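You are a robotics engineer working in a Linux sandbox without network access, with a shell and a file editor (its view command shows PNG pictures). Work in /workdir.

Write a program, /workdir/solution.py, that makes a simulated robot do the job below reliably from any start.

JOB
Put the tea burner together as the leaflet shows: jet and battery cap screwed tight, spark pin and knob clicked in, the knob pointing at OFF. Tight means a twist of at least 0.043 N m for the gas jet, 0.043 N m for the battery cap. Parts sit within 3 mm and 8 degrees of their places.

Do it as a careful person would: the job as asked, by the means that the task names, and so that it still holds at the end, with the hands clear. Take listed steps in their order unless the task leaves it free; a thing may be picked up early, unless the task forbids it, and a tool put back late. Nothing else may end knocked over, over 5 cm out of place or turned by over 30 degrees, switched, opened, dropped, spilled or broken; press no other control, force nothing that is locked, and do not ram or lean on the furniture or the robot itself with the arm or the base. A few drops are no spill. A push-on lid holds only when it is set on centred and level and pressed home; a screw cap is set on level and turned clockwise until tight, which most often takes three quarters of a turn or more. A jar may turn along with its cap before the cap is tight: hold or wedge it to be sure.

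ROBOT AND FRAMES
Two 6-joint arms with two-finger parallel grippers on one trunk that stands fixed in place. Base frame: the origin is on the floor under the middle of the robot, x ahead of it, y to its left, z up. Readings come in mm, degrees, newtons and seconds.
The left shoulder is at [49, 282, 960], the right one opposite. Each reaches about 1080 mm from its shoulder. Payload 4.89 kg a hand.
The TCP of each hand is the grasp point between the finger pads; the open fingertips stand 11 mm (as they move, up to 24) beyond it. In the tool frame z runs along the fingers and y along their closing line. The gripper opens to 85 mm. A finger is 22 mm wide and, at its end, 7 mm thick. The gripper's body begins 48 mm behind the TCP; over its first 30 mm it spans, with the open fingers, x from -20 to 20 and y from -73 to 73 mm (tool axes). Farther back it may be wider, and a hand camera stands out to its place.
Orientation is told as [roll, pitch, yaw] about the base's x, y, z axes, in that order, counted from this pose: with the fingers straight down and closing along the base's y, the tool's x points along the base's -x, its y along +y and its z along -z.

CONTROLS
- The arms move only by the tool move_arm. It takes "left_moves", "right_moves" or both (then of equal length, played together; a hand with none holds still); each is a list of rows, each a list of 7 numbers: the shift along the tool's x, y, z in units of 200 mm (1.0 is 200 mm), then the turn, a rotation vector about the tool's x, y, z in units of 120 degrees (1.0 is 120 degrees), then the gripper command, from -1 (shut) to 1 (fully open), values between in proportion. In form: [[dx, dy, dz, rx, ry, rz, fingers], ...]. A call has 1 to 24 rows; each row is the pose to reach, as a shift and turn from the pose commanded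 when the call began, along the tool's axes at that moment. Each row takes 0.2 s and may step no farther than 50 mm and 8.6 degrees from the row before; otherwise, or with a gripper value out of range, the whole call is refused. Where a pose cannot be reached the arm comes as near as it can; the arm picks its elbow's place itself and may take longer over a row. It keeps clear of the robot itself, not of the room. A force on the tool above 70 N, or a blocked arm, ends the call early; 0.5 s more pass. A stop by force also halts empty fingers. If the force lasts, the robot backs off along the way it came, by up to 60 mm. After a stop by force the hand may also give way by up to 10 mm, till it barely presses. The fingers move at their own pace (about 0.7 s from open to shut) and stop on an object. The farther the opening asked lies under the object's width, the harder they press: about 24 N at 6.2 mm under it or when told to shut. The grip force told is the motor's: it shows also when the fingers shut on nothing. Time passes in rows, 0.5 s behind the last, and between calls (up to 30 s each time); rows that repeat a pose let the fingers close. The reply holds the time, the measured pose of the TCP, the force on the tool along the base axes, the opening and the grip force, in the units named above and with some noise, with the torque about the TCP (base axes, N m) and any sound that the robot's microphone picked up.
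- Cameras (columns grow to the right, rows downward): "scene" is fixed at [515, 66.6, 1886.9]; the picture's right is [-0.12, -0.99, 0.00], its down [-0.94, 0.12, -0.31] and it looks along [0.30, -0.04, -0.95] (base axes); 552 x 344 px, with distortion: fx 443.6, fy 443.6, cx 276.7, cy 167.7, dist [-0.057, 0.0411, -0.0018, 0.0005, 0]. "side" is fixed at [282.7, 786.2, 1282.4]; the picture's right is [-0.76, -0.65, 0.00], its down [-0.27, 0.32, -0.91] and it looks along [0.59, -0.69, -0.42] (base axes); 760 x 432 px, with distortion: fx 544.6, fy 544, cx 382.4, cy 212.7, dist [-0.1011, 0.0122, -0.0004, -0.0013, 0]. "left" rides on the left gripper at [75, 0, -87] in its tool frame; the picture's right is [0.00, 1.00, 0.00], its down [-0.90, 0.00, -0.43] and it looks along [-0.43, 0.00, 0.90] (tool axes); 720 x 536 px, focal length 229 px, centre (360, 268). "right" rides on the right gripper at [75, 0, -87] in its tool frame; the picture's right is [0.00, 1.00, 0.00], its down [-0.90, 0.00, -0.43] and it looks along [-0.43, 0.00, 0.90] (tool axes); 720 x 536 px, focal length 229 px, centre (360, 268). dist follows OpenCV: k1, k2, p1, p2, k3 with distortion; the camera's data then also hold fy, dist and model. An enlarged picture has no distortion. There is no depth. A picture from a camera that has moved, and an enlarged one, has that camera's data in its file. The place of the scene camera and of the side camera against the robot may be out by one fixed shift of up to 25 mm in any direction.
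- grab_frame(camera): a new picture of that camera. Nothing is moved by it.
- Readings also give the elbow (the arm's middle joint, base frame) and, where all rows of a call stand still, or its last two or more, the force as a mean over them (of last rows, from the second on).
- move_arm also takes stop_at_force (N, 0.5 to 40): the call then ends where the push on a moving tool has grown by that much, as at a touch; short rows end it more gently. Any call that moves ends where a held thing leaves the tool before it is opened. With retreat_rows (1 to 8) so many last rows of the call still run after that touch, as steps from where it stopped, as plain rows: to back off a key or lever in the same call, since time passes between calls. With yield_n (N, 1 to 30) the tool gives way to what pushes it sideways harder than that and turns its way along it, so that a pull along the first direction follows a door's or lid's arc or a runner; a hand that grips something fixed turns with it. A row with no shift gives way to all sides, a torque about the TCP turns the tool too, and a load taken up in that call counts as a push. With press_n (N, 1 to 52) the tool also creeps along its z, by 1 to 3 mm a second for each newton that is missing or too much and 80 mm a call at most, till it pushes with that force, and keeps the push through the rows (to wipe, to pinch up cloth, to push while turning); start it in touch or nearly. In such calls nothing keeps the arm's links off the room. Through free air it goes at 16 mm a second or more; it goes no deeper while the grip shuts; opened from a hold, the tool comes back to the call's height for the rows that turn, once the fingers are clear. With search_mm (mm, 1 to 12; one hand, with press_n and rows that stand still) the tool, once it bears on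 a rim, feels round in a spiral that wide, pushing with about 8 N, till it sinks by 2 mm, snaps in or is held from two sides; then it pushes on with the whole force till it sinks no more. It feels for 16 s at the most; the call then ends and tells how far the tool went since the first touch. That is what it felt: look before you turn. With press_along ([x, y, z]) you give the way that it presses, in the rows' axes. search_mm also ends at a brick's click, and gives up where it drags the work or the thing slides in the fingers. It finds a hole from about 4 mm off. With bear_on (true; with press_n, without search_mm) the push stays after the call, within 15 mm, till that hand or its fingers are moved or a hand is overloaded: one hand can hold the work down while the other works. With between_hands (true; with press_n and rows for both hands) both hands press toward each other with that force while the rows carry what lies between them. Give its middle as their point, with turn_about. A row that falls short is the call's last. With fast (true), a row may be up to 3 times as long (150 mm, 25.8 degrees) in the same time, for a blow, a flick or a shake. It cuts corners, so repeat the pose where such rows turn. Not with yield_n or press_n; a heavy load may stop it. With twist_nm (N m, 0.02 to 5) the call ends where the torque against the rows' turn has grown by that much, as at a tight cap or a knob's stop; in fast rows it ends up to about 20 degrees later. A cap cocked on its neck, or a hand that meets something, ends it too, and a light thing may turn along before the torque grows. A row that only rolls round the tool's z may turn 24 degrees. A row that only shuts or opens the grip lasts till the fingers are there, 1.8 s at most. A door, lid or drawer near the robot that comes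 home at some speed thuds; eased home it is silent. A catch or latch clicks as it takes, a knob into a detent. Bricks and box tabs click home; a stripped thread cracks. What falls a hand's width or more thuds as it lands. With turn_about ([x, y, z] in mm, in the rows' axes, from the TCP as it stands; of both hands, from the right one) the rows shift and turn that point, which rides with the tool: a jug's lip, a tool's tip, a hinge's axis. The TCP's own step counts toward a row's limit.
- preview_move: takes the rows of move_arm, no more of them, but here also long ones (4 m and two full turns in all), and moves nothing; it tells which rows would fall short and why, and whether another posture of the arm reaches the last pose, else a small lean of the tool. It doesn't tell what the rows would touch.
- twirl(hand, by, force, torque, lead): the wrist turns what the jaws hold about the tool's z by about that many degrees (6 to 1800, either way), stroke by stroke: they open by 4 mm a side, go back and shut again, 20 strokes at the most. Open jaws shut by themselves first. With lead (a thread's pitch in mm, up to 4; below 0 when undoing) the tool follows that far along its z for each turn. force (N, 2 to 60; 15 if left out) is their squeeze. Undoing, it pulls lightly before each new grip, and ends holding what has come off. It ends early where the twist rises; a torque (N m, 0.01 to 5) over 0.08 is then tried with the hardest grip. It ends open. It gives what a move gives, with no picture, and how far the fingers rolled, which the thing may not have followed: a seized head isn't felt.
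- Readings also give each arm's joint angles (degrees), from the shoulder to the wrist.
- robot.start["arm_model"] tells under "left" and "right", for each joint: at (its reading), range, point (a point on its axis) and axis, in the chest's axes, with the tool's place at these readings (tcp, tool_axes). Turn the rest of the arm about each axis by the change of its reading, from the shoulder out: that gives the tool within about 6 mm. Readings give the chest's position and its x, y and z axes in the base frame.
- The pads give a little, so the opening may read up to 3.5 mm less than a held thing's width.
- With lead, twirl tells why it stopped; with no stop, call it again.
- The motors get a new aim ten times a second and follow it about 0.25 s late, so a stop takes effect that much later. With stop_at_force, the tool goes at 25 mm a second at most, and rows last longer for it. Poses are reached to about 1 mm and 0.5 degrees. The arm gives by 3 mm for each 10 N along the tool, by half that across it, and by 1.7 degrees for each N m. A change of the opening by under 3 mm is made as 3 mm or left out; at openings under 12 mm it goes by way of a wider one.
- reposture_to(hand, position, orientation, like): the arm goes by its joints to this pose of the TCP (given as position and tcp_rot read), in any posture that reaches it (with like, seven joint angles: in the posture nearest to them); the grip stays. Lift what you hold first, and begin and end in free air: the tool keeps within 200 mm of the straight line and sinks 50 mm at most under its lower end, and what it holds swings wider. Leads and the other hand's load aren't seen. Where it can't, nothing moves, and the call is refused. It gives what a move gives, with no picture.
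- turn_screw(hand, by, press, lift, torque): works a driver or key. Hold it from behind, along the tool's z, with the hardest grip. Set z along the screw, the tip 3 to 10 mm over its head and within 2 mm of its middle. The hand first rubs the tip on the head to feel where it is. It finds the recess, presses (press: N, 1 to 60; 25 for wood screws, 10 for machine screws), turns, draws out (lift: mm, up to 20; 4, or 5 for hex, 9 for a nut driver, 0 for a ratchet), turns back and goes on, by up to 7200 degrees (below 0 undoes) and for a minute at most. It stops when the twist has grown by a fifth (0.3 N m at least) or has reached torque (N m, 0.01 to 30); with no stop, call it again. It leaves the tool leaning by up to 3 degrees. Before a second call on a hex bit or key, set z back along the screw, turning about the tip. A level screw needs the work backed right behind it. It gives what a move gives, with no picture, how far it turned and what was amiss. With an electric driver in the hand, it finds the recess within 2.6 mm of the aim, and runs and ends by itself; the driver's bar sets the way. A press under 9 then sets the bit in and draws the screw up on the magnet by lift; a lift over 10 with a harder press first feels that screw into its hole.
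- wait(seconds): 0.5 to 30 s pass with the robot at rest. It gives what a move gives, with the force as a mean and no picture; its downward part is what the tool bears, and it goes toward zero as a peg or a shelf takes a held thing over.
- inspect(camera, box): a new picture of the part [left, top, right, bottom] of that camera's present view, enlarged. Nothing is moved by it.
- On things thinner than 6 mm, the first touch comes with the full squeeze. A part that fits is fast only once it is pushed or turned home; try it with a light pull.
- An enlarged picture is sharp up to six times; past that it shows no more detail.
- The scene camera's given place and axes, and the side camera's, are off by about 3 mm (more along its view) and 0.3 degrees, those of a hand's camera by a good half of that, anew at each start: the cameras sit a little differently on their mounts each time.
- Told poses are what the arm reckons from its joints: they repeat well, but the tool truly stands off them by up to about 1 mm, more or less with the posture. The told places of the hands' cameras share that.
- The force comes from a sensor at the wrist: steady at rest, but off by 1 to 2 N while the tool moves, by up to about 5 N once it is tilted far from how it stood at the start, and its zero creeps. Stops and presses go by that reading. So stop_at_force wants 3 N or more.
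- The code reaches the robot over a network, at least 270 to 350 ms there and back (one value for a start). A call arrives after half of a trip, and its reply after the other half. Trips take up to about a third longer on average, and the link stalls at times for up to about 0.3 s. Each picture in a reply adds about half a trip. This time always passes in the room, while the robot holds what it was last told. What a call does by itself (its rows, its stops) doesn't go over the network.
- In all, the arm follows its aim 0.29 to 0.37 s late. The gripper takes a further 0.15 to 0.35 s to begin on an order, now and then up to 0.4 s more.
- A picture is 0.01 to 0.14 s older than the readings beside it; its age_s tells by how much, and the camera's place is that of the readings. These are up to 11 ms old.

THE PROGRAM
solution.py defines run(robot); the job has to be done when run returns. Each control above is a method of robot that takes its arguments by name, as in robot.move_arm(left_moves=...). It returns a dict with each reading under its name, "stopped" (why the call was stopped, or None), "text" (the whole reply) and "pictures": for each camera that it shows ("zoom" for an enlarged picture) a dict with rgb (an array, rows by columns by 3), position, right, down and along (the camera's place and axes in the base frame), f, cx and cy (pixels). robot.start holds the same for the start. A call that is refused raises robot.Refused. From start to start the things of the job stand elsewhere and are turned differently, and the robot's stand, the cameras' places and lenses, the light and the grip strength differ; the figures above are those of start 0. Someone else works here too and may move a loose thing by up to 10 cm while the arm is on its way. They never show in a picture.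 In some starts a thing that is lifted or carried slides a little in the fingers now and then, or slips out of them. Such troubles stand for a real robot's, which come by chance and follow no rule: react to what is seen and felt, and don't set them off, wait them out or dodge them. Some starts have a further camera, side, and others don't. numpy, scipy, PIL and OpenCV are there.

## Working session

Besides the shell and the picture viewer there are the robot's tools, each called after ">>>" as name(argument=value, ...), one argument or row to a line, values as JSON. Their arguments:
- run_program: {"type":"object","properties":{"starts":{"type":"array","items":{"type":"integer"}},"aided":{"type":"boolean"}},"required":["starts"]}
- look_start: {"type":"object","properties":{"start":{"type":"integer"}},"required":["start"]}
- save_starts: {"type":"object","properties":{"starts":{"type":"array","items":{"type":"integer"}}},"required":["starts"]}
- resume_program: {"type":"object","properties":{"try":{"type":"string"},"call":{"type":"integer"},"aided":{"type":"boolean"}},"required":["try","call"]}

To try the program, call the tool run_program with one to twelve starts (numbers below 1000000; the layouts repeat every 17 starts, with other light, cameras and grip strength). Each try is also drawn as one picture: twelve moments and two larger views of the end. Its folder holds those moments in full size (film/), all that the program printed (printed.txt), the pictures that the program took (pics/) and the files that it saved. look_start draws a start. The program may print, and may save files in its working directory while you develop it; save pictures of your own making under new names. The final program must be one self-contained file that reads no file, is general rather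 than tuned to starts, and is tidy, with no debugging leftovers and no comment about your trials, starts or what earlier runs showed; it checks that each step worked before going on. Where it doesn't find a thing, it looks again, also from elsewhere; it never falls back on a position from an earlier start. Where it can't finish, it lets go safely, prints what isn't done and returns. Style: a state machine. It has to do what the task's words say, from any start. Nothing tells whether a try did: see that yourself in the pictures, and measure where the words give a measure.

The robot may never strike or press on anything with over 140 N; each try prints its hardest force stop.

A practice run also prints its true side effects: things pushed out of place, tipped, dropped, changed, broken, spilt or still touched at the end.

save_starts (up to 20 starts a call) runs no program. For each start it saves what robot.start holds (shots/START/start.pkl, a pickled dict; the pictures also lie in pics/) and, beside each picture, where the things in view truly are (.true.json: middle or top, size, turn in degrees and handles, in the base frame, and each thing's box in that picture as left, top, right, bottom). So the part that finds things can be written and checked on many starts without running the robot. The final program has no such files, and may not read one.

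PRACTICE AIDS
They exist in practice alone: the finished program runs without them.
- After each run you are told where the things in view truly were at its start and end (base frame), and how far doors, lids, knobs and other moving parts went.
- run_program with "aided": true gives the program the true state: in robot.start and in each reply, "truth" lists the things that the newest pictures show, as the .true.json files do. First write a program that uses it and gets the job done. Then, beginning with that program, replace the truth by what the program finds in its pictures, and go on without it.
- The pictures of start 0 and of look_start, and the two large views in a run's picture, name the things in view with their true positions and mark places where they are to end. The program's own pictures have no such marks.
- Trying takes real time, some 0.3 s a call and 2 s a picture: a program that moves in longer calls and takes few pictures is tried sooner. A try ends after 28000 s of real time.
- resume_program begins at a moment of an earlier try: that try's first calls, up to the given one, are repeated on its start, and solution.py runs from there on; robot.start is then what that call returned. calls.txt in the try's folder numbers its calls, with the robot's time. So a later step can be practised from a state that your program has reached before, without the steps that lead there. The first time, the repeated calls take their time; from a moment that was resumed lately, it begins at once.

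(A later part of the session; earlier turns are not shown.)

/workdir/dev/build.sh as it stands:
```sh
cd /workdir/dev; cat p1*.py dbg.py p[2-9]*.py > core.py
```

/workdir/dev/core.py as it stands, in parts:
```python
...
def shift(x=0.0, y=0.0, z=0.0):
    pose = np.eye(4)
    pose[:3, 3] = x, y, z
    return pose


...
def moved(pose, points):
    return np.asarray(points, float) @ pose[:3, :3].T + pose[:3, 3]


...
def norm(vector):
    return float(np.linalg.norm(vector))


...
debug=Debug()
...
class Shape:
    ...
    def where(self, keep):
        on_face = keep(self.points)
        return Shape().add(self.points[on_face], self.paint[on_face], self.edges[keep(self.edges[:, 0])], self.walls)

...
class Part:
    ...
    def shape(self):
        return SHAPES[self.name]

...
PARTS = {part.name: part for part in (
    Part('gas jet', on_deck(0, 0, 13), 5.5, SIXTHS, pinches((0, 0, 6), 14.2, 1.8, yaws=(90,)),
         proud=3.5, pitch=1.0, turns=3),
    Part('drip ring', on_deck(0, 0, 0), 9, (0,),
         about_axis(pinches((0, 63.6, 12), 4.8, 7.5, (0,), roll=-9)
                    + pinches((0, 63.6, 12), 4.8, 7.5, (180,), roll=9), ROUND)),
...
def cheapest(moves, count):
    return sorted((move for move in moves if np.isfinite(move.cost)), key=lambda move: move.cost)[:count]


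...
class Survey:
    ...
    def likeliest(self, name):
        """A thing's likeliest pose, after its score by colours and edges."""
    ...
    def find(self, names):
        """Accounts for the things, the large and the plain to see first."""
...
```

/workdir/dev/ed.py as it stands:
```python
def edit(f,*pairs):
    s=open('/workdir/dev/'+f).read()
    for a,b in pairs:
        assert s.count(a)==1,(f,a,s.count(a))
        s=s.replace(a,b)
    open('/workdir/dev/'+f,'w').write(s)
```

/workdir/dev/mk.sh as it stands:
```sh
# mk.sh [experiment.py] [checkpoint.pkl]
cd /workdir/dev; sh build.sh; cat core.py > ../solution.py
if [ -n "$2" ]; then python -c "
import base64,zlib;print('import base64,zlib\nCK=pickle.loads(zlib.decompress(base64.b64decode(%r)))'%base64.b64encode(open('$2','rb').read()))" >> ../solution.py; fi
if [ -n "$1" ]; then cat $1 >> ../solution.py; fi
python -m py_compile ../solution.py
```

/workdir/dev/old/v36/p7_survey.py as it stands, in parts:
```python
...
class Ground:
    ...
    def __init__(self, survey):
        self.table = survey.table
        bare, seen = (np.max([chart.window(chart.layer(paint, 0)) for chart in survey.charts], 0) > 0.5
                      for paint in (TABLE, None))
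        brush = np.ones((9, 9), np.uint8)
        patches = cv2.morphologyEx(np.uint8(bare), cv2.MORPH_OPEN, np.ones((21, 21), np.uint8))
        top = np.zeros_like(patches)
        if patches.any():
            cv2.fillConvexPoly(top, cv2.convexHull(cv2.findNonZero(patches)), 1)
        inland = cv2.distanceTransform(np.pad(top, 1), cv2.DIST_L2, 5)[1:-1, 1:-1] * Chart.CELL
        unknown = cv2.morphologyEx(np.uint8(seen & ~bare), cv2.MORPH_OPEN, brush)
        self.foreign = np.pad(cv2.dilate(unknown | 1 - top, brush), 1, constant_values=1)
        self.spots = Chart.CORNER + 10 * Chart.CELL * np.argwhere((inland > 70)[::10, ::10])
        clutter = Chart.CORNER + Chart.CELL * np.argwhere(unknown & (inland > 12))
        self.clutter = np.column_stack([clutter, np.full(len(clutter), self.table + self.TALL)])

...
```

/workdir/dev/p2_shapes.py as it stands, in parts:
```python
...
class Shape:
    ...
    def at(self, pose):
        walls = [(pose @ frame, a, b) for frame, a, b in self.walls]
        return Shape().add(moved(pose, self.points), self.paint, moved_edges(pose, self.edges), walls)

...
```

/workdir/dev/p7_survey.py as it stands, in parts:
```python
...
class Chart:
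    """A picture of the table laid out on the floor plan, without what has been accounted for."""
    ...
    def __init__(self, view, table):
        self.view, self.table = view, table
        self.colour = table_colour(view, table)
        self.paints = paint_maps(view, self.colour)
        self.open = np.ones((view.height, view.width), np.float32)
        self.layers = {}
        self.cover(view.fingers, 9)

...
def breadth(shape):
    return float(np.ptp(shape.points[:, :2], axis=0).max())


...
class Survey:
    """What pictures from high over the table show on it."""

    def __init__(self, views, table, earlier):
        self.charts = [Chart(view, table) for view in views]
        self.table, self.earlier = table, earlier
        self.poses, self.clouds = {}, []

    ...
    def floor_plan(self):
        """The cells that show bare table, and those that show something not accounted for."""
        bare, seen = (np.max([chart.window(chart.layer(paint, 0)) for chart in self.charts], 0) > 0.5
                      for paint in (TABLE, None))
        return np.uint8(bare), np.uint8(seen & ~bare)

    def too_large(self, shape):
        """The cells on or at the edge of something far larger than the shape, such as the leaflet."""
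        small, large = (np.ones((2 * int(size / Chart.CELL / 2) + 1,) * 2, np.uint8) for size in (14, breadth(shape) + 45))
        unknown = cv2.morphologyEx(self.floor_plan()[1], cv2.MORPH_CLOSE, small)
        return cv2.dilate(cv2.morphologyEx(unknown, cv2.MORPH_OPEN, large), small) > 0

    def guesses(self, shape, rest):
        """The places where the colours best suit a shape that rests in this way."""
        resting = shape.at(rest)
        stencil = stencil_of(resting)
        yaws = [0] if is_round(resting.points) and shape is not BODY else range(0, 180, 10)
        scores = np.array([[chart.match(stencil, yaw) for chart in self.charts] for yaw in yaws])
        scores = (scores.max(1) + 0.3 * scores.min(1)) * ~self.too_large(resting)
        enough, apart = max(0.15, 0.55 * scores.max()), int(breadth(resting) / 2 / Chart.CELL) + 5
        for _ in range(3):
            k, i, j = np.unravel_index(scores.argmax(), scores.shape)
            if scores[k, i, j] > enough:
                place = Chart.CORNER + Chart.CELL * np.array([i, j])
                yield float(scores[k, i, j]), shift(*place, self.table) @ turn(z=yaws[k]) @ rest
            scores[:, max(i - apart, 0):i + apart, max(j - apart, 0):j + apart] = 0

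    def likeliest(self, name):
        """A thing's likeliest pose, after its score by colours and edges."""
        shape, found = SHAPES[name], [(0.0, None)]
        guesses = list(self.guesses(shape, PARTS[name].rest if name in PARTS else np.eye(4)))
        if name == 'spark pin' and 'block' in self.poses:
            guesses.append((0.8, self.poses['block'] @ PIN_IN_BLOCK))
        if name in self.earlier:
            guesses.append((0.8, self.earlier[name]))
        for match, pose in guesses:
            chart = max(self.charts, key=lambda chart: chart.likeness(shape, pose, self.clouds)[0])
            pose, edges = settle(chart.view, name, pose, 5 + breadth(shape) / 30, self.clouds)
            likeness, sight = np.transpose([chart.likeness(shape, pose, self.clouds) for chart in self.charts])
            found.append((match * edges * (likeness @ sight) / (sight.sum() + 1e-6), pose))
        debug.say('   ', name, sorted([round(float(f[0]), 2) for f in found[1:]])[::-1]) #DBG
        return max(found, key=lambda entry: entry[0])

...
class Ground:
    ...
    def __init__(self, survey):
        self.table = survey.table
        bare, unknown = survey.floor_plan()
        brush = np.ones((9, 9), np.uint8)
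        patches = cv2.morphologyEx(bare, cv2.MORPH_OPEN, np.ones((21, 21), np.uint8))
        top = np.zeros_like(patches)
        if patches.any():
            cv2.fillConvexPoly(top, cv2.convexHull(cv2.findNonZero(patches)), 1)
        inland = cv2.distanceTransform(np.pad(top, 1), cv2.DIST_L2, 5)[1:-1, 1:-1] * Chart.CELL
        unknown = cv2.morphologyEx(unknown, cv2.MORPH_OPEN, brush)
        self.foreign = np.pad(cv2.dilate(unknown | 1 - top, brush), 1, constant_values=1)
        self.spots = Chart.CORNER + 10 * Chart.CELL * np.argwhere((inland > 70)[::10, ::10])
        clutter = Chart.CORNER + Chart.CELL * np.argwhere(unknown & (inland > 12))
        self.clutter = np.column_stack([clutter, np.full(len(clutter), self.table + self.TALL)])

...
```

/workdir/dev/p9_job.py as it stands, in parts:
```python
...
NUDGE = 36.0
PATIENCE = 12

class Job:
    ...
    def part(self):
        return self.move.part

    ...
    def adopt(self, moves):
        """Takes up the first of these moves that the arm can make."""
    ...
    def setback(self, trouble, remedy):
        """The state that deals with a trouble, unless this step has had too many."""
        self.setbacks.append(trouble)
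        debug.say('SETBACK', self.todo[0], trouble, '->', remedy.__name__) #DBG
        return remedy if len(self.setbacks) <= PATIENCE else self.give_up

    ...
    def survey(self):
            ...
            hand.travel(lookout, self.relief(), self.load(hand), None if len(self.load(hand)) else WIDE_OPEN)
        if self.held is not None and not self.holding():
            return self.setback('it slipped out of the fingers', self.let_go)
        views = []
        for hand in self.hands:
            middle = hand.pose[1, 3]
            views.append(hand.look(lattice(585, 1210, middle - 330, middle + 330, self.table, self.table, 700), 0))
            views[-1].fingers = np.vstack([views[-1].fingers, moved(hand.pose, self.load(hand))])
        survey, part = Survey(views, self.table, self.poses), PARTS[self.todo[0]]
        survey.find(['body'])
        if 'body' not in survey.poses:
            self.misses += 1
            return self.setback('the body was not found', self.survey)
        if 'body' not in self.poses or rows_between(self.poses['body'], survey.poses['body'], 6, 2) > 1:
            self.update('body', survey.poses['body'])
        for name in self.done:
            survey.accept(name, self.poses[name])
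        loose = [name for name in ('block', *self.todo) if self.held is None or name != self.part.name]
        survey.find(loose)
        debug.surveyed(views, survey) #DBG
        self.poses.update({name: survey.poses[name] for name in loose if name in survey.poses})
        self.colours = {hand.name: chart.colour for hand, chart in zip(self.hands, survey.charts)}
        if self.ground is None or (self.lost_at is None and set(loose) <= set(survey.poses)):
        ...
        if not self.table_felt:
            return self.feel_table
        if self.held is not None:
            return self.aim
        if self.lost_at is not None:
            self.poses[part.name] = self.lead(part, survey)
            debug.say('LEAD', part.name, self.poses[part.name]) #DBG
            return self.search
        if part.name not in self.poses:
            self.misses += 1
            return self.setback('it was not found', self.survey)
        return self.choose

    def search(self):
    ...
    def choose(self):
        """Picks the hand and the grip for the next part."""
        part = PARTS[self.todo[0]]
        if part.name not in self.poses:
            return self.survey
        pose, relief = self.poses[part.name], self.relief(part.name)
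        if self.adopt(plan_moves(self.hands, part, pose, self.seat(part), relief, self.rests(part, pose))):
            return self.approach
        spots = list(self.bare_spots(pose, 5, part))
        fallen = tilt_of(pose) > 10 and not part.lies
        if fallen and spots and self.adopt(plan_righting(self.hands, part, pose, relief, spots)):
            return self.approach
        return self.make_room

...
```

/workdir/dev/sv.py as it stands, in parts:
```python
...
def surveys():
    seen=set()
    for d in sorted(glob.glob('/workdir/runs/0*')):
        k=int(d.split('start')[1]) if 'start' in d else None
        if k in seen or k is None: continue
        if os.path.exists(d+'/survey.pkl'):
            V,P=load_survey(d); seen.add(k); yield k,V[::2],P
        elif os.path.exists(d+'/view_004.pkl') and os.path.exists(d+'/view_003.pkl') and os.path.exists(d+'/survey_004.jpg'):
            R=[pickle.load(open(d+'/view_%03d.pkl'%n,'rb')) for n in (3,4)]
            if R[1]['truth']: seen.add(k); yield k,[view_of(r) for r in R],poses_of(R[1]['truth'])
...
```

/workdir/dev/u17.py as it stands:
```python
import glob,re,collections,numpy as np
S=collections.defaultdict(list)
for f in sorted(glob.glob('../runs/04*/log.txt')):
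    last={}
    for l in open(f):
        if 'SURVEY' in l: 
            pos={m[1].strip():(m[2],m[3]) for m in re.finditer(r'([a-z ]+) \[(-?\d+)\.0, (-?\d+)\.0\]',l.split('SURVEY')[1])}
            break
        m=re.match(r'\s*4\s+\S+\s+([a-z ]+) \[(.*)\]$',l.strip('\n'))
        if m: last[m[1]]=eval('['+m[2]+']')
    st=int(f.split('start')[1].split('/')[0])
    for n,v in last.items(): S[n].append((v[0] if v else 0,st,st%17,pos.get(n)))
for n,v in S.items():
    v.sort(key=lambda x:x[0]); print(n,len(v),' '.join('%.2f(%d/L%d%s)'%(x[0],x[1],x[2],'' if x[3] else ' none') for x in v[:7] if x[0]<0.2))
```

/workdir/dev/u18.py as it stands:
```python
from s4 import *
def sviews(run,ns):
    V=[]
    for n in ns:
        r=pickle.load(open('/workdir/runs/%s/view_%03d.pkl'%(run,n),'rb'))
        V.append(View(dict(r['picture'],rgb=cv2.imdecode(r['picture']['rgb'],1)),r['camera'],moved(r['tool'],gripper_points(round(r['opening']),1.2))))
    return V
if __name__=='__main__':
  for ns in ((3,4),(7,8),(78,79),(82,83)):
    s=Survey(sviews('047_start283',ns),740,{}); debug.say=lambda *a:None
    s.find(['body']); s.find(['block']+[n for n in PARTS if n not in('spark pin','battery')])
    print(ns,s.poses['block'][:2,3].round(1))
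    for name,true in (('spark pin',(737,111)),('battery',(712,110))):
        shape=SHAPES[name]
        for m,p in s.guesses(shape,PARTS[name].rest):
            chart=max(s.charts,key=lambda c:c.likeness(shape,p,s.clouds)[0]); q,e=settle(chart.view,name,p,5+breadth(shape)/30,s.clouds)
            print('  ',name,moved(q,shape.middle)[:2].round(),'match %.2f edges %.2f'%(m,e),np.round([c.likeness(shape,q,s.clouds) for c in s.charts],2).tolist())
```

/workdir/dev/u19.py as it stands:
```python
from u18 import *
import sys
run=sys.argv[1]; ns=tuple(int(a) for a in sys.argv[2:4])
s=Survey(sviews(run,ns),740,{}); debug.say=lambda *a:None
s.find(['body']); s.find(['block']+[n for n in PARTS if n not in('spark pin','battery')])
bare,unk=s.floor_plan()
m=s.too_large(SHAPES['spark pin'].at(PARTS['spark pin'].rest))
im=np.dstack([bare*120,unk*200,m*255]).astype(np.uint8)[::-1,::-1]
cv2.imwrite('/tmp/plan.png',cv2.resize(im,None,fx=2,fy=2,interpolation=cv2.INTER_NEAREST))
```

```bash
cd /workdir/dev; python - <<'E'
from ed import edit
edit('p7_survey.py',
('''        small, large = (np.ones((2 * int(size / Chart.CELL / 2) + 1,) * 2, np.uint8) for size in (14, breadth(shape) + 45))
        unknown = cv2.morphologyEx(self.floor_plan()[1], cv2.MORPH_CLOSE, small)
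        return cv2.dilate(cv2.morphologyEx(unknown, cv2.MORPH_OPEN, large), small) > 0
''','''        small, large = (np.ones((int(size / Chart.CELL) | 1,) * 2, np.uint8) for size in (14, breadth(shape) + 45))
        unknown = self.floor_plan()[1]
        cores = cv2.erode(cv2.morphologyEx(unknown, cv2.MORPH_CLOSE, small), large, borderValue=0) & unknown
        patches = cv2.connectedComponents(unknown, connectivity=4)[1]
        return cv2.dilate(np.uint8(np.isin(patches, patches[cores > 0])), small) > 0
'''),
("* ~self.too_large(resting)","* np.where(self.too_large(resting), 0.35, 1.0)"))
E
sh build.sh; python u19.py 047_start283 3 4; python u18.py
```

```text
(3, 4) [705.7  73.5]
   spark pin [739. 114.] match 0.27 edges 0.31 [[0.65, 1.0], [0.11, 0.37]]
   spark pin [1195.   79.] match 0.23 edges 0.37 [[0.0, 1.0], [0.91, 1.0]]
   spark pin [1094.   45.] match 0.21 edges 0.22 [[0.05, 1.0], [0.12, 1.0]]
   battery [710.  98.] match 0.29 edges 0.08 [[0.54, 0.96], [0.23, 0.47]]
   battery [678. 121.] match 0.24 edges 0.13 [[0.14, 0.9], [0.0, 0.06]]
   battery [693. 121.] match 0.23 edges 0.14 [[0.12, 0.82], [0.0, 0.25]]
(7, 8) [706.7  75.2]
   spark pin [740. 106.] match 0.42 edges 0.33 [[0.51, 0.72], [0.23, 0.08]]
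   spark pin [1236.  530.] match 0.33 edges 0.21 [[0.0, 1.0], [0.07, 1.0]]
   spark pin [1107.   45.] match 0.24 edges 0.25 [[0.69, 1.0], [0.69, 1.0]]
   battery [713. 110.] match 0.46 edges 0.53 [[0.45, 0.28], [0.46, 0.59]]
   battery [681.  80.] match 0.29 edges 0.35 [[0.46, 0.31], [0.54, 0.57]]
(78, 79) [705.4  73.7]
   spark pin [1108.   44.] match 0.31 edges 0.41 [[0.86, 1.0], [0.01, 0.01]]
   spark pin [740. 114.] match 0.27 edges 0.32 [[0.59, 1.0], [0.09, 0.36]]
   spark pin [1008.  -20.] match 0.25 edges 0.24 [[0.15, 0.2], [0.0, 0.0]]
   battery [703. 101.] match 0.27 edges 0.20 [[0.52, 0.97], [0.22, 0.39]]
   battery [682. 121.] match 0.21 edges 0.11 [[0.11, 0.95], [0.0, 0.02]]
   battery [663. 121.] match 0.17 edges 0.12 [[0.12, 0.93], [0.0, 0.0]]
(82, 83) [706.2  74.7]
   spark pin [740. 113.] match 0.37 edges 0.29 [[0.6, 1.0], [0.12, 0.29]]
   spark pin [1197.   80.] match 0.24 edges 0.37 [[0.0, 1.0], [0.89, 1.0]]
   spark pin [1103.   43.] match 0.22 edges 0.27 [[0.63, 1.0], [0.64, 1.0]]
   battery [714. 106.] match 0.40 edges 0.36 [[0.68, 0.87], [0.45, 0.43]]
```

View /tmp/plan.png

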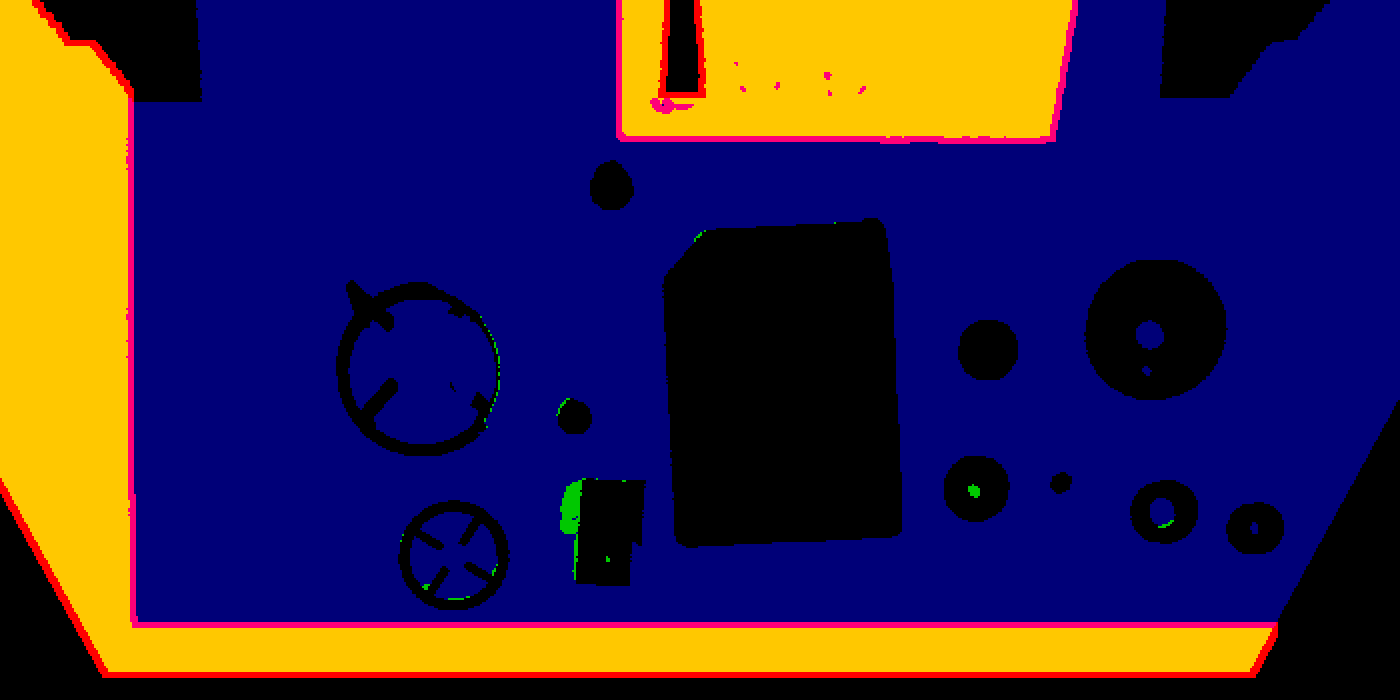

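```bash
cd /workdir/dev; python u19.py 047_start283 78 79; cp /tmp/plan.png /tmp/p1.png; python u19.py 047_start283 7 8; cp /tmp/plan.png /tmp/p2.png; python - <<'E'
import cv2,numpy as np
cv2.imwrite('/tmp/plan.png',np.vstack([cv2.resize(cv2.imread('/tmp/p%d.png'%i),None,fx=0.7,fy=0.7) for i in (1,2)]))
E
```

```text
(no output)
```

View /tmp/plan.png

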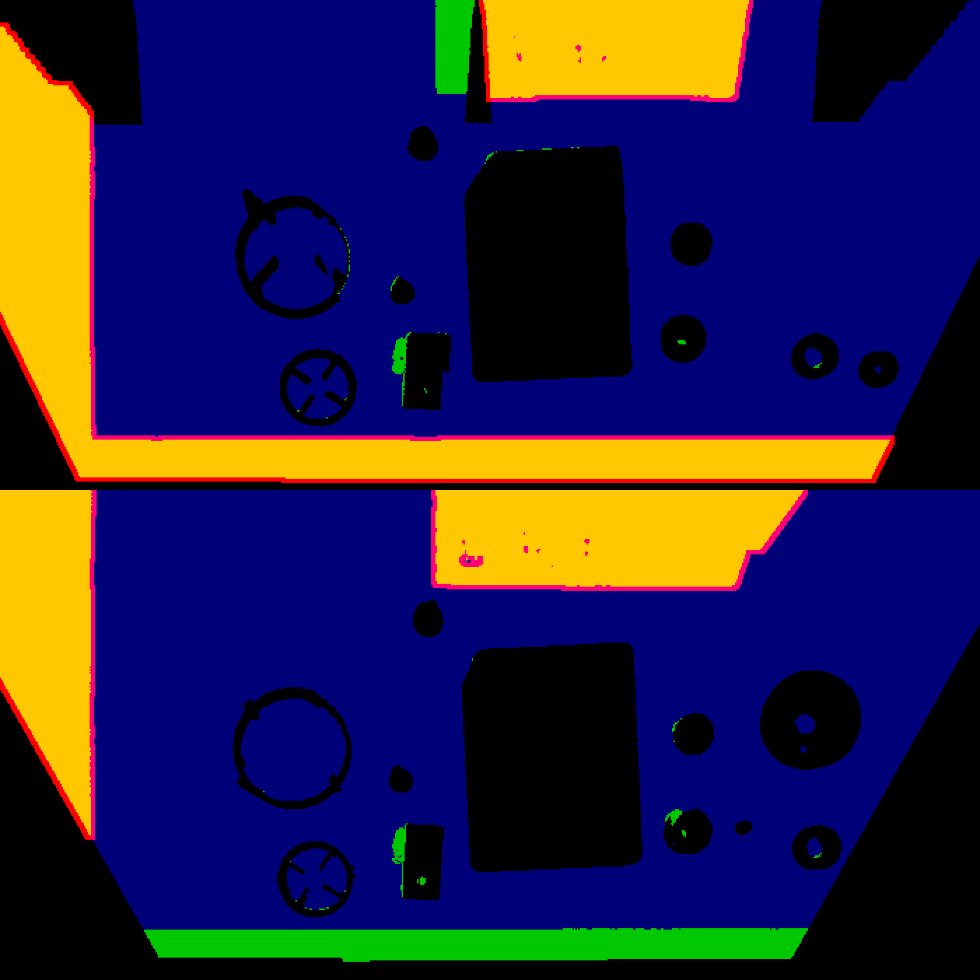

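```bash
cd /workdir/dev; python - <<'E'
from ed import edit
edit('p7_survey.py',
('''        small, large = (np.ones((int(size / Chart.CELL) | 1,) * 2, np.uint8) for size in (14, breadth(shape) + 45))
        unknown = self.floor_plan()[1]
        cores = cv2.erode(cv2.morphologyEx(unknown, cv2.MORPH_CLOSE, small), large, borderValue=0) & unknown
        patches = cv2.connectedComponents(unknown, connectivity=4)[1]
        return cv2.dilate(np.uint8(np.isin(patches, patches[cores > 0])), small) > 0
''','''        brush = np.ones((3, 3), np.uint8)
        _, patches, boxes, _ = cv2.connectedComponentsWithStats(cv2.erode(self.floor_plan()[1], brush))
        large = boxes[:, 2:4].max(1) * Chart.CELL > norm(np.ptp(shape.points, axis=0)) + 70
        return cv2.dilate(np.uint8(large[patches] & (patches > 0)), brush, iterations=5) > 0
'''),
('''        resting = shape.at(rest)
        stencil''','''        rest = shift(*-moved(rest, shape.middle) * [1, 1, 0]) @ rest
        resting = shape.at(rest)
        stencil'''),
('''    def __init__(self, views, table, earlier):
        self.charts = [Chart(view, table) for view in views]
        self.table, self.earlier = table, earlier
''','''    def __init__(self, views, table, earlier, dead_ends):
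        self.charts = [Chart(view, table) for view in views]
        self.table, self.earlier, self.dead_ends = table, earlier, dead_ends
'''),
('''        for match, pose in guesses:
            chart''','''        for match, pose in guesses:
            if any(norm((moved(pose, shape.middle) - place)[:2]) < 30 for place in self.dead_ends.get(name, ())):
                continue
            chart'''))
edit('p9_job.py',
('''        survey, part = Survey(views, self.table, self.poses), PARTS[self.todo[0]]
''','''        part = PARTS[self.todo[0]]
        survey = Survey(views, self.table, self.poses, {part.name: self.dead_ends[-2:]})
'''),
('PATIENCE = 12','PATIENCE = 18'),
('''        self.misses += 1
        return self.setback('no grip on it is free', self.approach if self.adopt(cheapest(moves, 12)) else self.survey)
''','''        self.misses += 1
        second_look = self.search if self.lost_at is None else self.survey
        return self.setback('no grip on it is free', self.approach if self.adopt(cheapest(moves, 12)) else second_look)
'''))
E
sed -i 's/,740,{})/,740,{},{})/' u18.py u19.py; sh build.sh; python u18.py; grep -n "middle" p2_shapes.py p3_parts.py | head; grep -n "Survey(" *.py | grep -v "^core\|^final"
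```

```text
(3, 4) [705.7  73.5]
   spark pin [739. 114.] match 0.27 edges 0.31 [[0.65, 1.0], [0.11, 0.37]]
   spark pin [1195.   79.] match 0.23 edges 0.37 [[0.0, 1.0], [0.91, 1.0]]
   spark pin [995. -13.] match 0.16 edges 0.19 [[0.08, 0.35], [0.0, 0.0]]
   battery [710.  98.] match 0.29 edges 0.08 [[0.54, 0.96], [0.23, 0.47]]
   battery [678. 121.] match 0.24 edges 0.13 [[0.14, 0.9], [0.0, 0.06]]
   battery [693. 121.] match 0.23 edges 0.14 [[0.12, 0.82], [0.0, 0.25]]
(7, 8) [706.7  75.2]
   spark pin [740. 106.] match 0.42 edges 0.33 [[0.51, 0.72], [0.23, 0.08]]
   spark pin [1236.  530.] match 0.33 edges 0.21 [[0.0, 1.0], [0.07, 1.0]]
   battery [713. 110.] match 0.46 edges 0.53 [[0.45, 0.28], [0.46, 0.59]]
   battery [681.  80.] match 0.29 edges 0.35 [[0.46, 0.31], [0.54, 0.57]]
(78, 79) [705.4  73.7]
   spark pin [740. 114.] match 0.27 edges 0.32 [[0.59, 1.0], [0.09, 0.36]]
   spark pin [1008.  -20.] match 0.25 edges 0.24 [[0.15, 0.2], [0.0, 0.0]]
   spark pin [1094.   47.] match 0.20 edges 0.24 [[0.08, 1.0], [0.02, 0.45]]
   battery [703. 101.] match 0.27 edges 0.20 [[0.52, 0.97], [0.22, 0.39]]
   battery [682. 121.] match 0.21 edges 0.11 [[0.11, 0.95], [0.0, 0.02]]
   battery [663. 121.] match 0.17 edges 0.12 [[0.12, 0.93], [0.0, 0.0]]
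(82, 83) [706.2  74.7]
   spark pin [740. 113.] match 0.37 edges 0.29 [[0.6, 1.0], [0.12, 0.29]]
   spark pin [1197.   80.] match 0.24 edges 0.37 [[0.0, 1.0], [0.89, 1.0]]
   battery [714. 106.] match 0.40 edges 0.36 [[0.68, 0.87], [0.45, 0.43]]
p2_shapes.py:29:    def middle(self):
p2_shapes.py:141:    middles = [(x1 - radius, y1 - radius), (x0 + radius, y1 - radius),
p2_shapes.py:144:            for k, m in enumerate(middles) for a in (0, 30, 60, 90)]
dr.py:20:        S=Survey([view_of(pickle.load(open('/workdir/runs/%s/view_%03d.pkl'%(run,n),'rb'))) for n in (3,4)],740,{}); S.find(['body']); S.find(['block',*PARTS]); pickle.dump(Ground(S),open(f,'wb'))
p9_job.py:188:        survey = Survey(views, self.table, self.poses, {part.name: self.dead_ends[-2:]})
s4.py:14:    V,P=load_survey(d); t=time.time(); S=Survey(V[::2],740); S.find(SHAPES); print(d,'%.1fs'%(time.time()-t))
sv.py:16:    S=Survey(V,740,{}); out=[]
sv2.py:7:    S=Survey(V,740,{}); S.find(['body']); S.find(['block',*PARTS]); out=[]
sv3.py:5:    S=Survey(V,740,{})
sv4.py:5:    job=job_of(k%17); S=Survey(V,740,{})
t10.py:8:    job=Job(r); S=Survey(V[::2],740); S.find(SHAPES); job.poses=S.poses; job.spots,job.clutter=S.ground(); print(d)
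u18.py:10:    s=Survey(sviews('047_start283',ns),740,{},{}); debug.say=lambda *a:None
u19.py:4:s=Survey(sviews(run,ns),740,{},{}); debug.say=lambda *a:None
```

```bash
cd /workdir/dev; for f in ../runs/*/log.txt; do s=${f%/log.txt}; n=${s##*start}; if [ $((n % 17)) = 11 ]; then echo $s $(grep -m1 SURVEY $f | grep -o "spark pin \[[^]]*\]\|block \[[^]]*\]\|battery \[[^]]*\]") "|" $(grep -c "SETBACK spark" $f) $(grep -m1 "PLAN spark" $f | cut -c1-110); fi; done; python u17.py
```

```text
../runs/020_start28 block [706.0, 79.0] spark pin [756.0, 106.0] battery [712.0, 111.0] | 0
../runs/022_start28 block [707.0, 78.0] battery [712.0, 112.0] spark pin [718.0, 117.0] | 0
../runs/023_start28 block [706.0, 78.0] battery [712.0, 107.0] spark pin [717.0, 117.0] | 2 69 189.5 PLAN spark pin 20.60 left final w 10 18 pick [745.9 109.8 767.2 | yaw 164.8 tilt 144.0] spare 11 rol
../runs/029_start62 block [705.0, 77.0] battery [713.0, 111.0] spark pin [719.0, 117.0] | 6 126 366.6 PLAN spark pin 27.40 left VIA w 39 55 pick [739.3 116.9 763.7 | yaw -105.4 tilt 180.0] spare 183 rol
../runs/041_start232 block [705.0, 76.0] battery [714.0, 107.0] spark pin [720.0, 117.0] | 8 89 223.7 PLAN spark pin 17.30 left final w 10 18 pick [748.2 108.7 765.3 | yaw 165.2 tilt 144.0] spare 9 roll
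../runs/042_start232 block [705.0, 76.0] battery [714.0, 107.0] spark pin [720.0, 117.0] | 4 77 224.0 PLAN spark pin 22.70 left VIA w 10 26 pick [753.6 107.8 763.7 | yaw 164.4 tilt 180.0] spare 166 roll
../runs/042_start249 block [706.0, 76.0] battery [713.0, 105.0] spark pin [718.0, 115.0] | 2 69 174.9 PLAN spark pin 20.70 left final w 10 18 pick [746.5 107.8 766.8 | yaw 165.0 tilt 144.0] spare 10 rol
../runs/047_start283 block [706.0, 74.0] spark pin [1112.0, 64.0] | 13
body 48 
pan support 48 
drip ring 48 
trivet 48 0.14(231/L10) 0.15(282/L10)
block 48 0.18(258/L3) 0.19(228/L7)
burner cup 48 0.19(284/L12)
flame ring 48 
burner cap 48 0.18(284/L12)
knob collar 48 
gas knob 48 
battery cap 48 
gas jet 48 
battery 48 0.00(239/L1 none) 0.01(283/L11 none) 0.07(249/L11) 0.08(232/L11) 0.08(232/L11) 0.11(241/L3) 0.13(256/L1)
spark pin 48 0.09(283/L11) 0.18(232/L11)
```

```bash
cd /workdir/dev; python - <<'E'
from ed import edit
edit('p9_job.py',
('''        if part.name not in self.poses:
            self.misses += 1
            return self.setback('it was not found', self.survey)
        return self.choose
''','''        if part.name in self.poses:
            return self.choose
        self.misses += 1
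        faint = survey.likeliest(part.name)[1]
        if faint is not None:
            self.poses[part.name] = faint
        return self.setback('it was not found', self.survey if faint is None else self.search)
'''))
E
sh build.sh; cat > u20.py <<'E'
from u18 import *
import glob,re,sys,multiprocessing as mp
def one(d):
    run=d.split('/')[-1]
    debug.say=lambda *a:None
    s=Survey(sviews(run,(3,4)),740,{},{}); s.find(['body']); s.find(['block',*PARTS])
    line=[l for l in open(d+'/log.txt') if 'SURVEY' in l][0]
    old={m[1].strip():(float(m[2]),float(m[3])) for m in re.finditer(r'([a-z ]+) \[(-?\d+)\.0, (-?\d+)\.0\]',line.split('SURVEY')[1])}
    out=[]
    for n in set(old)|set(s.poses):
        a=old.get(n); b=s.poses[n][:2,3].round() if n in s.poses else None
        if a is None or b is None or norm(b-a)>3: out.append((n,a,b))
    return run,out
if __name__=='__main__':
    ds=sorted(d for d in glob.glob('/workdir/runs/04[1-7]*') if glob.glob(d+'/view_004.pkl'))
    with mp.Pool(8) as p:
        for run,out in p.imap(one,ds):
            if out: print(run,int(run.split('start')[1])%17,out)
    print(len(ds))
E
nproc; time OMP_NUM_THREADS=1 python u20.py
```

```text
2
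041_start227 6 [('spark pin', (814.0, 97.0), array([776.,  81.]))]
042_start244 6 [('spark pin', (780.0, 76.0), array([815.,  94.]))]
045_start251 13 [('body', (881.0, -21.0), array([877., -20.]))]
045_start256 1 [('battery', (621.0, 114.0), None)]
047_start283 11 [('spark pin', (1112.0, 64.0), None)]
48
real	5m54.245s
user	11m16.266s
sys	0m18.669s
```

```bash
cd /workdir/dev; python u19.py 045_start256 3 4; python - <<'E'
import cv2
im=cv2.imread('/tmp/plan.png'); cv2.imwrite('/tmp/plan.png',cv2.resize(im[450:700,400:800],None,fx=2,fy=2,interpolation=0))
E
grep -i "battery \[\|SEEN battery" ../runs/045_start256/log.txt | cut -c1-150 | grep -v SURVEY | head; grep "body" ../runs/045_start251/log.txt | cut -c1-150 | head -4
```

```text
  4   3.8     battery [0.02, 0.01, 0.01]
  4   3.8     battery [0.13]
  4   3.8     battery [0.13]
 68 177.1     battery [0.25, 0.04, 0.01, 0.01]
 68 177.1     battery [0.25, 0.04]
218 506.1 SEEN battery [621.2 114.8 740.0 | yaw 0.0 tilt 0.0] 0.80 moved [0.8, 1.8, 0.0] turn [0.0, 0.0, 0.0]
222 514.1 HELD battery [732.7 -91.2 833.4 | yaw -33.3 tilt 0.5] 0.78 moved [-0.1, -0.3, -0.2] turn [-0.0, 0.5, 0.0]
228 525.1 CHECK battery [730.2 -89.6 782.0 | yaw -33.1 tilt 1.5] 0.89 moved [-1.4, 0.4, 0.0] turn [0.3, 1.5, -0.0]
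231 529.3 SEEN battery cap [820.0 12.4 740.0 | yaw 0.0 tilt 0.0] 0.76 moved [1.0, 2.8, 0.0] turn [0.0, 0.0, 0.0]
  4   4.0     body [0.4, 0.11]
  4   4.0 SURVEY body [881.0, -21.0] pan support [872.0, 353.0] drip ring [1043.0, -381.0] block [737.0, 194.0] burner cup [784.0, -239.0] flame ring 
 17  46.7 WIDE body [880.0 -21.6 740.4 | yaw -2.7 tilt 0.0] 0.53 moved [-1.1, -0.5, 0.4] turn [0.0, 0.0, 0.1]
 17  46.7 MATE body [880.5 -21.5 739.9 | yaw -2.7 tilt 0.0] 0.75 moved [0.5, 0.1, -0.2] turn [0.0, 0.0, 0.0]
```

View /tmp/plan.png

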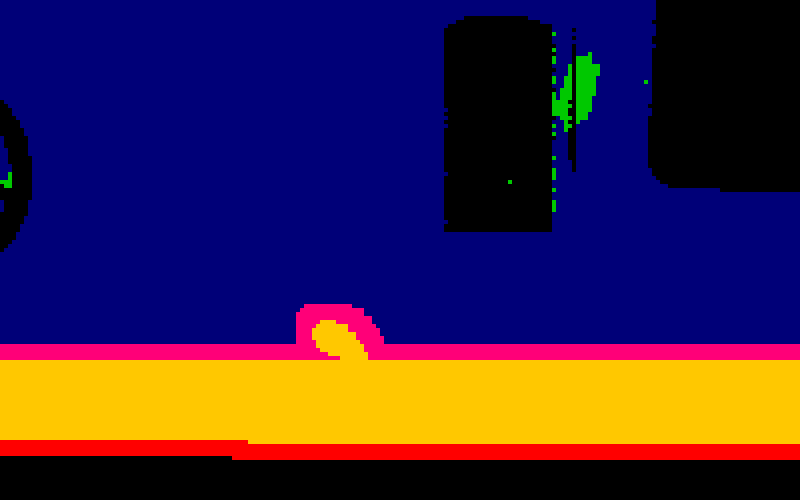

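```bash
cd /workdir/dev; python - <<'E'
from ed import edit
edit('p7_survey.py',
('''        _, patches, boxes, _ = cv2.connectedComponentsWithStats(cv2.erode(self.floor_plan()[1], brush))
        large = boxes[:, 2:4].max(1) * Chart.CELL > norm(np.ptp(shape.points, axis=0)) + 70
        return cv2.dilate(np.uint8(large[patches] & (patches > 0)), brush, iterations=5) > 0
''','''        unknown = cv2.erode(cv2.dilate(self.floor_plan()[1], brush, iterations=2), brush, iterations=9)
        _, patches, boxes, _ = cv2.connectedComponentsWithStats(unknown)
        large = boxes[:, 2:4].max(1) * Chart.CELL > norm(np.ptp(shape.points, axis=0)) + 45
        return cv2.dilate(np.uint8(large[patches] & (patches > 0)), brush, iterations=9) > 0
'''))
E
sh build.sh; python u18.py | grep -v battery; python u19.py 045_start256 3 4; cp /tmp/plan.png /tmp/p1.png; python u19.py 047_start283 3 4; cp /tmp/plan.png /tmp/p2.png; python - <<'E'
import cv2,numpy as np
cv2.imwrite('/tmp/plan.png',np.vstack([cv2.resize(cv2.imread('/tmp/p%d.png'%i),None,fx=0.7,fy=0.7) for i in (1,2)]))
E
```

```text
(3, 4) [705.7  73.5]
   spark pin [1109.   10.] match 0.31 edges 0.24 [[0.66, 1.0], [0.61, 1.0]]
   spark pin [739. 114.] match 0.27 edges 0.31 [[0.65, 1.0], [0.11, 0.37]]
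   spark pin [1107.   45.] match 0.27 edges 0.44 [[0.86, 1.0], [0.81, 1.0]]
(7, 8) [706.7  75.2]
   spark pin [740. 106.] match 0.42 edges 0.33 [[0.51, 0.72], [0.23, 0.08]]
   spark pin [1109.    9.] match 0.35 edges 0.23 [[0.62, 1.0], [0.58, 1.0]]
   spark pin [1236.  530.] match 0.33 edges 0.21 [[0.0, 1.0], [0.07, 1.0]]
(78, 79) [705.4  73.7]
   spark pin [1094.   47.] match 0.30 edges 0.23 [[0.08, 1.0], [0.02, 0.41]]
   spark pin [740. 114.] match 0.27 edges 0.32 [[0.59, 1.0], [0.09, 0.36]]
   spark pin [1098.  -91.] match 0.27 edges 0.24 [[0.45, 1.0], [0.57, 1.0]]
(82, 83) [706.2  74.7]
   spark pin [740. 113.] match 0.37 edges 0.29 [[0.6, 1.0], [0.12, 0.29]]
   spark pin [1109.   11.] match 0.31 edges 0.24 [[0.68, 1.0], [0.62, 1.0]]
   spark pin [1102.   44.] match 0.28 edges 0.27 [[0.57, 1.0], [0.58, 1.0]]
```

View /tmp/plan.png

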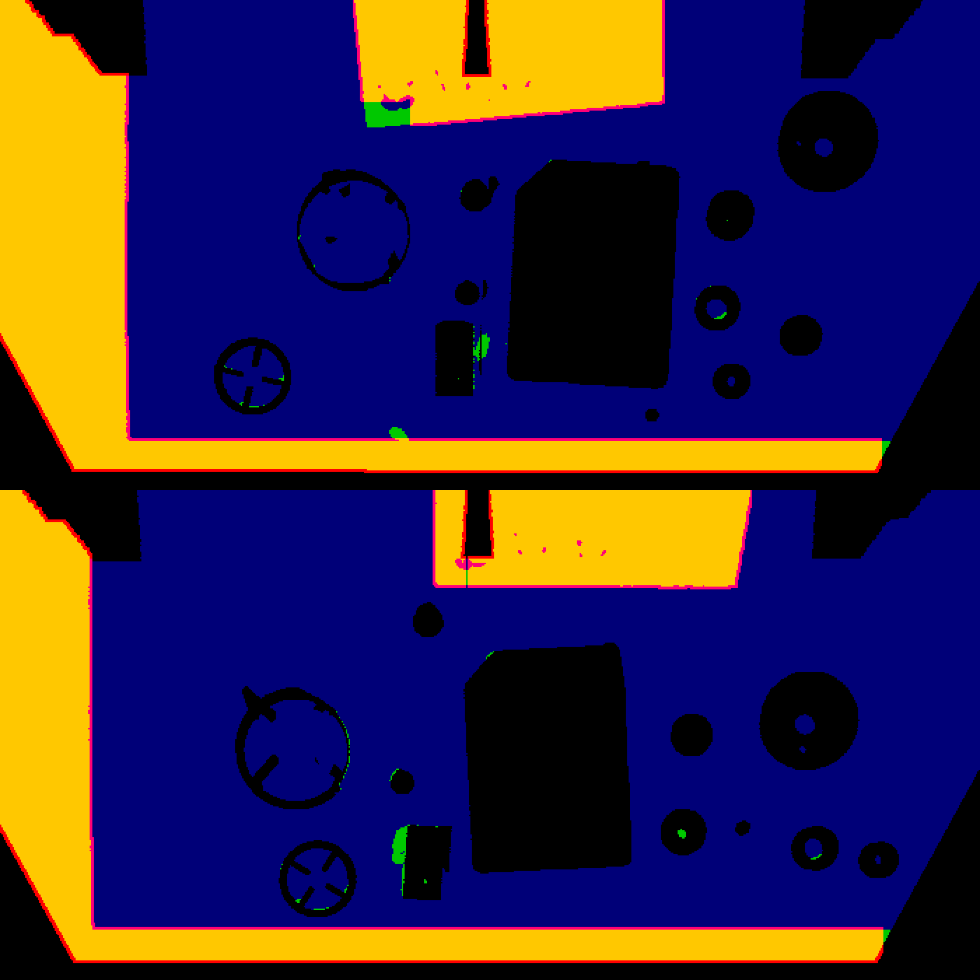

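```bash
cd /workdir/dev; python - <<'E'
from ed import edit
edit('p7_survey.py',
('''        """The cells that show bare table, and those that show something not accounted for."""
''','''        """How far each cell lies inside the table's edge, and whether it shows something not accounted for."""
'''),
('''        return np.uint8(bare), np.uint8(seen & ~bare)
''','''        patches = cv2.morphologyEx(np.uint8(bare), cv2.MORPH_OPEN, np.ones((21, 21), np.uint8))
        top = np.zeros_like(patches)
        if patches.any():
            cv2.fillConvexPoly(top, cv2.convexHull(cv2.findNonZero(patches)), 1)
        return cv2.distanceTransform(np.pad(top, 1), cv2.DIST_L2, 5)[1:-1, 1:-1] * Chart.CELL, np.uint8(seen & ~bare)
'''),
('''        """The cells on or at the edge of something far larger than the shape, such as the leaflet."""
        brush = np.ones((3, 3), np.uint8)
        unknown = cv2.erode(cv2.dilate(self.floor_plan()[1], brush, iterations=2), brush, iterations=9)
        _, patches, boxes, _ = cv2.connectedComponentsWithStats(unknown)
        large = boxes[:, 2:4].max(1) * Chart.CELL > norm(np.ptp(shape.points, axis=0)) + 45
        return cv2.dilate(np.uint8(large[patches] & (patches > 0)), brush, iterations=9) > 0
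''','''        """The cells on or at the edge of a thing on the table that is far larger than the shape, like the leaflet."""
        (inland, unknown), brush = self.floor_plan(), np.ones((3, 3), np.uint8)
        _, patches, boxes, _ = cv2.connectedComponentsWithStats(cv2.erode(unknown & (inland > 4), brush))
        large = boxes[:, 2:4].max(1) * Chart.CELL > norm(np.ptp(shape.points, axis=0)) + 70
        return cv2.dilate(np.uint8(large[patches] & (patches > 0)), brush, iterations=7) > 0
'''),
('''        bare, unknown = survey.floor_plan()
        brush = np.ones((9, 9), np.uint8)
        patches = cv2.morphologyEx(bare, cv2.MORPH_OPEN, np.ones((21, 21), np.uint8))
        top = np.zeros_like(patches)
        if patches.any():
            cv2.fillConvexPoly(top, cv2.convexHull(cv2.findNonZero(patches)), 1)
        inland = cv2.distanceTransform(np.pad(top, 1), cv2.DIST_L2, 5)[1:-1, 1:-1] * Chart.CELL
        unknown = cv2.morphologyEx(unknown, cv2.MORPH_OPEN, brush)
        self.foreign = np.pad(cv2.dilate(unknown | 1 - top, brush), 1, constant_values=1)
''','''        (inland, unknown), brush = survey.floor_plan(), np.ones((9, 9), np.uint8)
        unknown = cv2.morphologyEx(unknown, cv2.MORPH_OPEN, brush)
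        self.foreign = np.pad(cv2.dilate(unknown | (inland == 0), brush), 1, constant_values=1)
'''))
E
sed -i 's/^bare,unk=s.floor_plan()/bare,unk=s.floor_plan(); bare=np.uint8(bare>0)/' u19.py
sh build.sh; python u18.py | grep -v battery; python u19.py 045_start256 3 4; cp /tmp/plan.png /tmp/p1.png; python u19.py 047_start283 3 4; cp /tmp/plan.png /tmp/p2.png; python - <<'E'
import cv2,numpy as np
cv2.imwrite('/tmp/plan.png',np.vstack([cv2.resize(cv2.imread('/tmp/p%d.png'%i),None,fx=0.6,fy=0.6) for i in (1,2)]))
E
```

```text
(3, 4) [705.7  73.5]
   spark pin [739. 114.] match 0.27 edges 0.31 [[0.65, 1.0], [0.11, 0.37]]
   spark pin [1195.   79.] match 0.23 edges 0.37 [[0.0, 1.0], [0.91, 1.0]]
   spark pin [ 606. -577.] match 0.21 edges 0.07 [[0.0, 0.0], [0.67, 1.0]]
(7, 8) [706.7  75.2]
   spark pin [740. 106.] match 0.42 edges 0.33 [[0.51, 0.72], [0.23, 0.08]]
   spark pin [1236.  530.] match 0.33 edges 0.21 [[0.0, 1.0], [0.07, 1.0]]
(78, 79) [705.4  73.7]
   spark pin [740. 114.] match 0.27 edges 0.32 [[0.59, 1.0], [0.09, 0.36]]
   spark pin [1008.  -20.] match 0.25 edges 0.24 [[0.15, 0.2], [0.0, 0.0]]
   spark pin [1015.  -91.] match 0.19 edges 0.85 [[0.14, 0.01], [0.0, 0.0]]
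(82, 83) [706.2  74.7]
   spark pin [740. 113.] match 0.37 edges 0.29 [[0.6, 1.0], [0.12, 0.29]]
   spark pin [1197.   80.] match 0.24 edges 0.37 [[0.0, 1.0], [0.89, 1.0]]
   spark pin [612. -85.] match 0.22 edges 0.06 [[0.17, 1.0], [0.53, 1.0]]
```

View /tmp/plan.png

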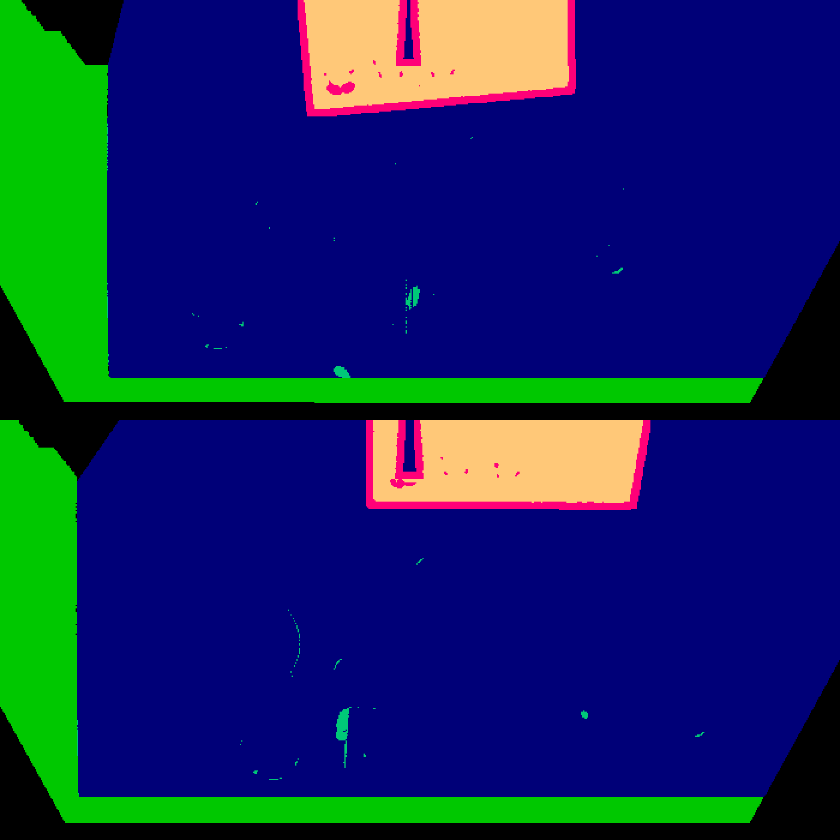

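```bash
cd /workdir/dev; mkdir -p old/v37; cp p[1-9]_*.py old/v37/; sh mk.sh x12.py; cat x12.py; awk 'length>120' p[1-9]_*.py | grep -v DBG
```

```text
def run(robot):
    job=Job(robot); state=job.survey
    while state:
        debug.entered(job,state); state=state()
    print(' / '.join(debug.sb))
```

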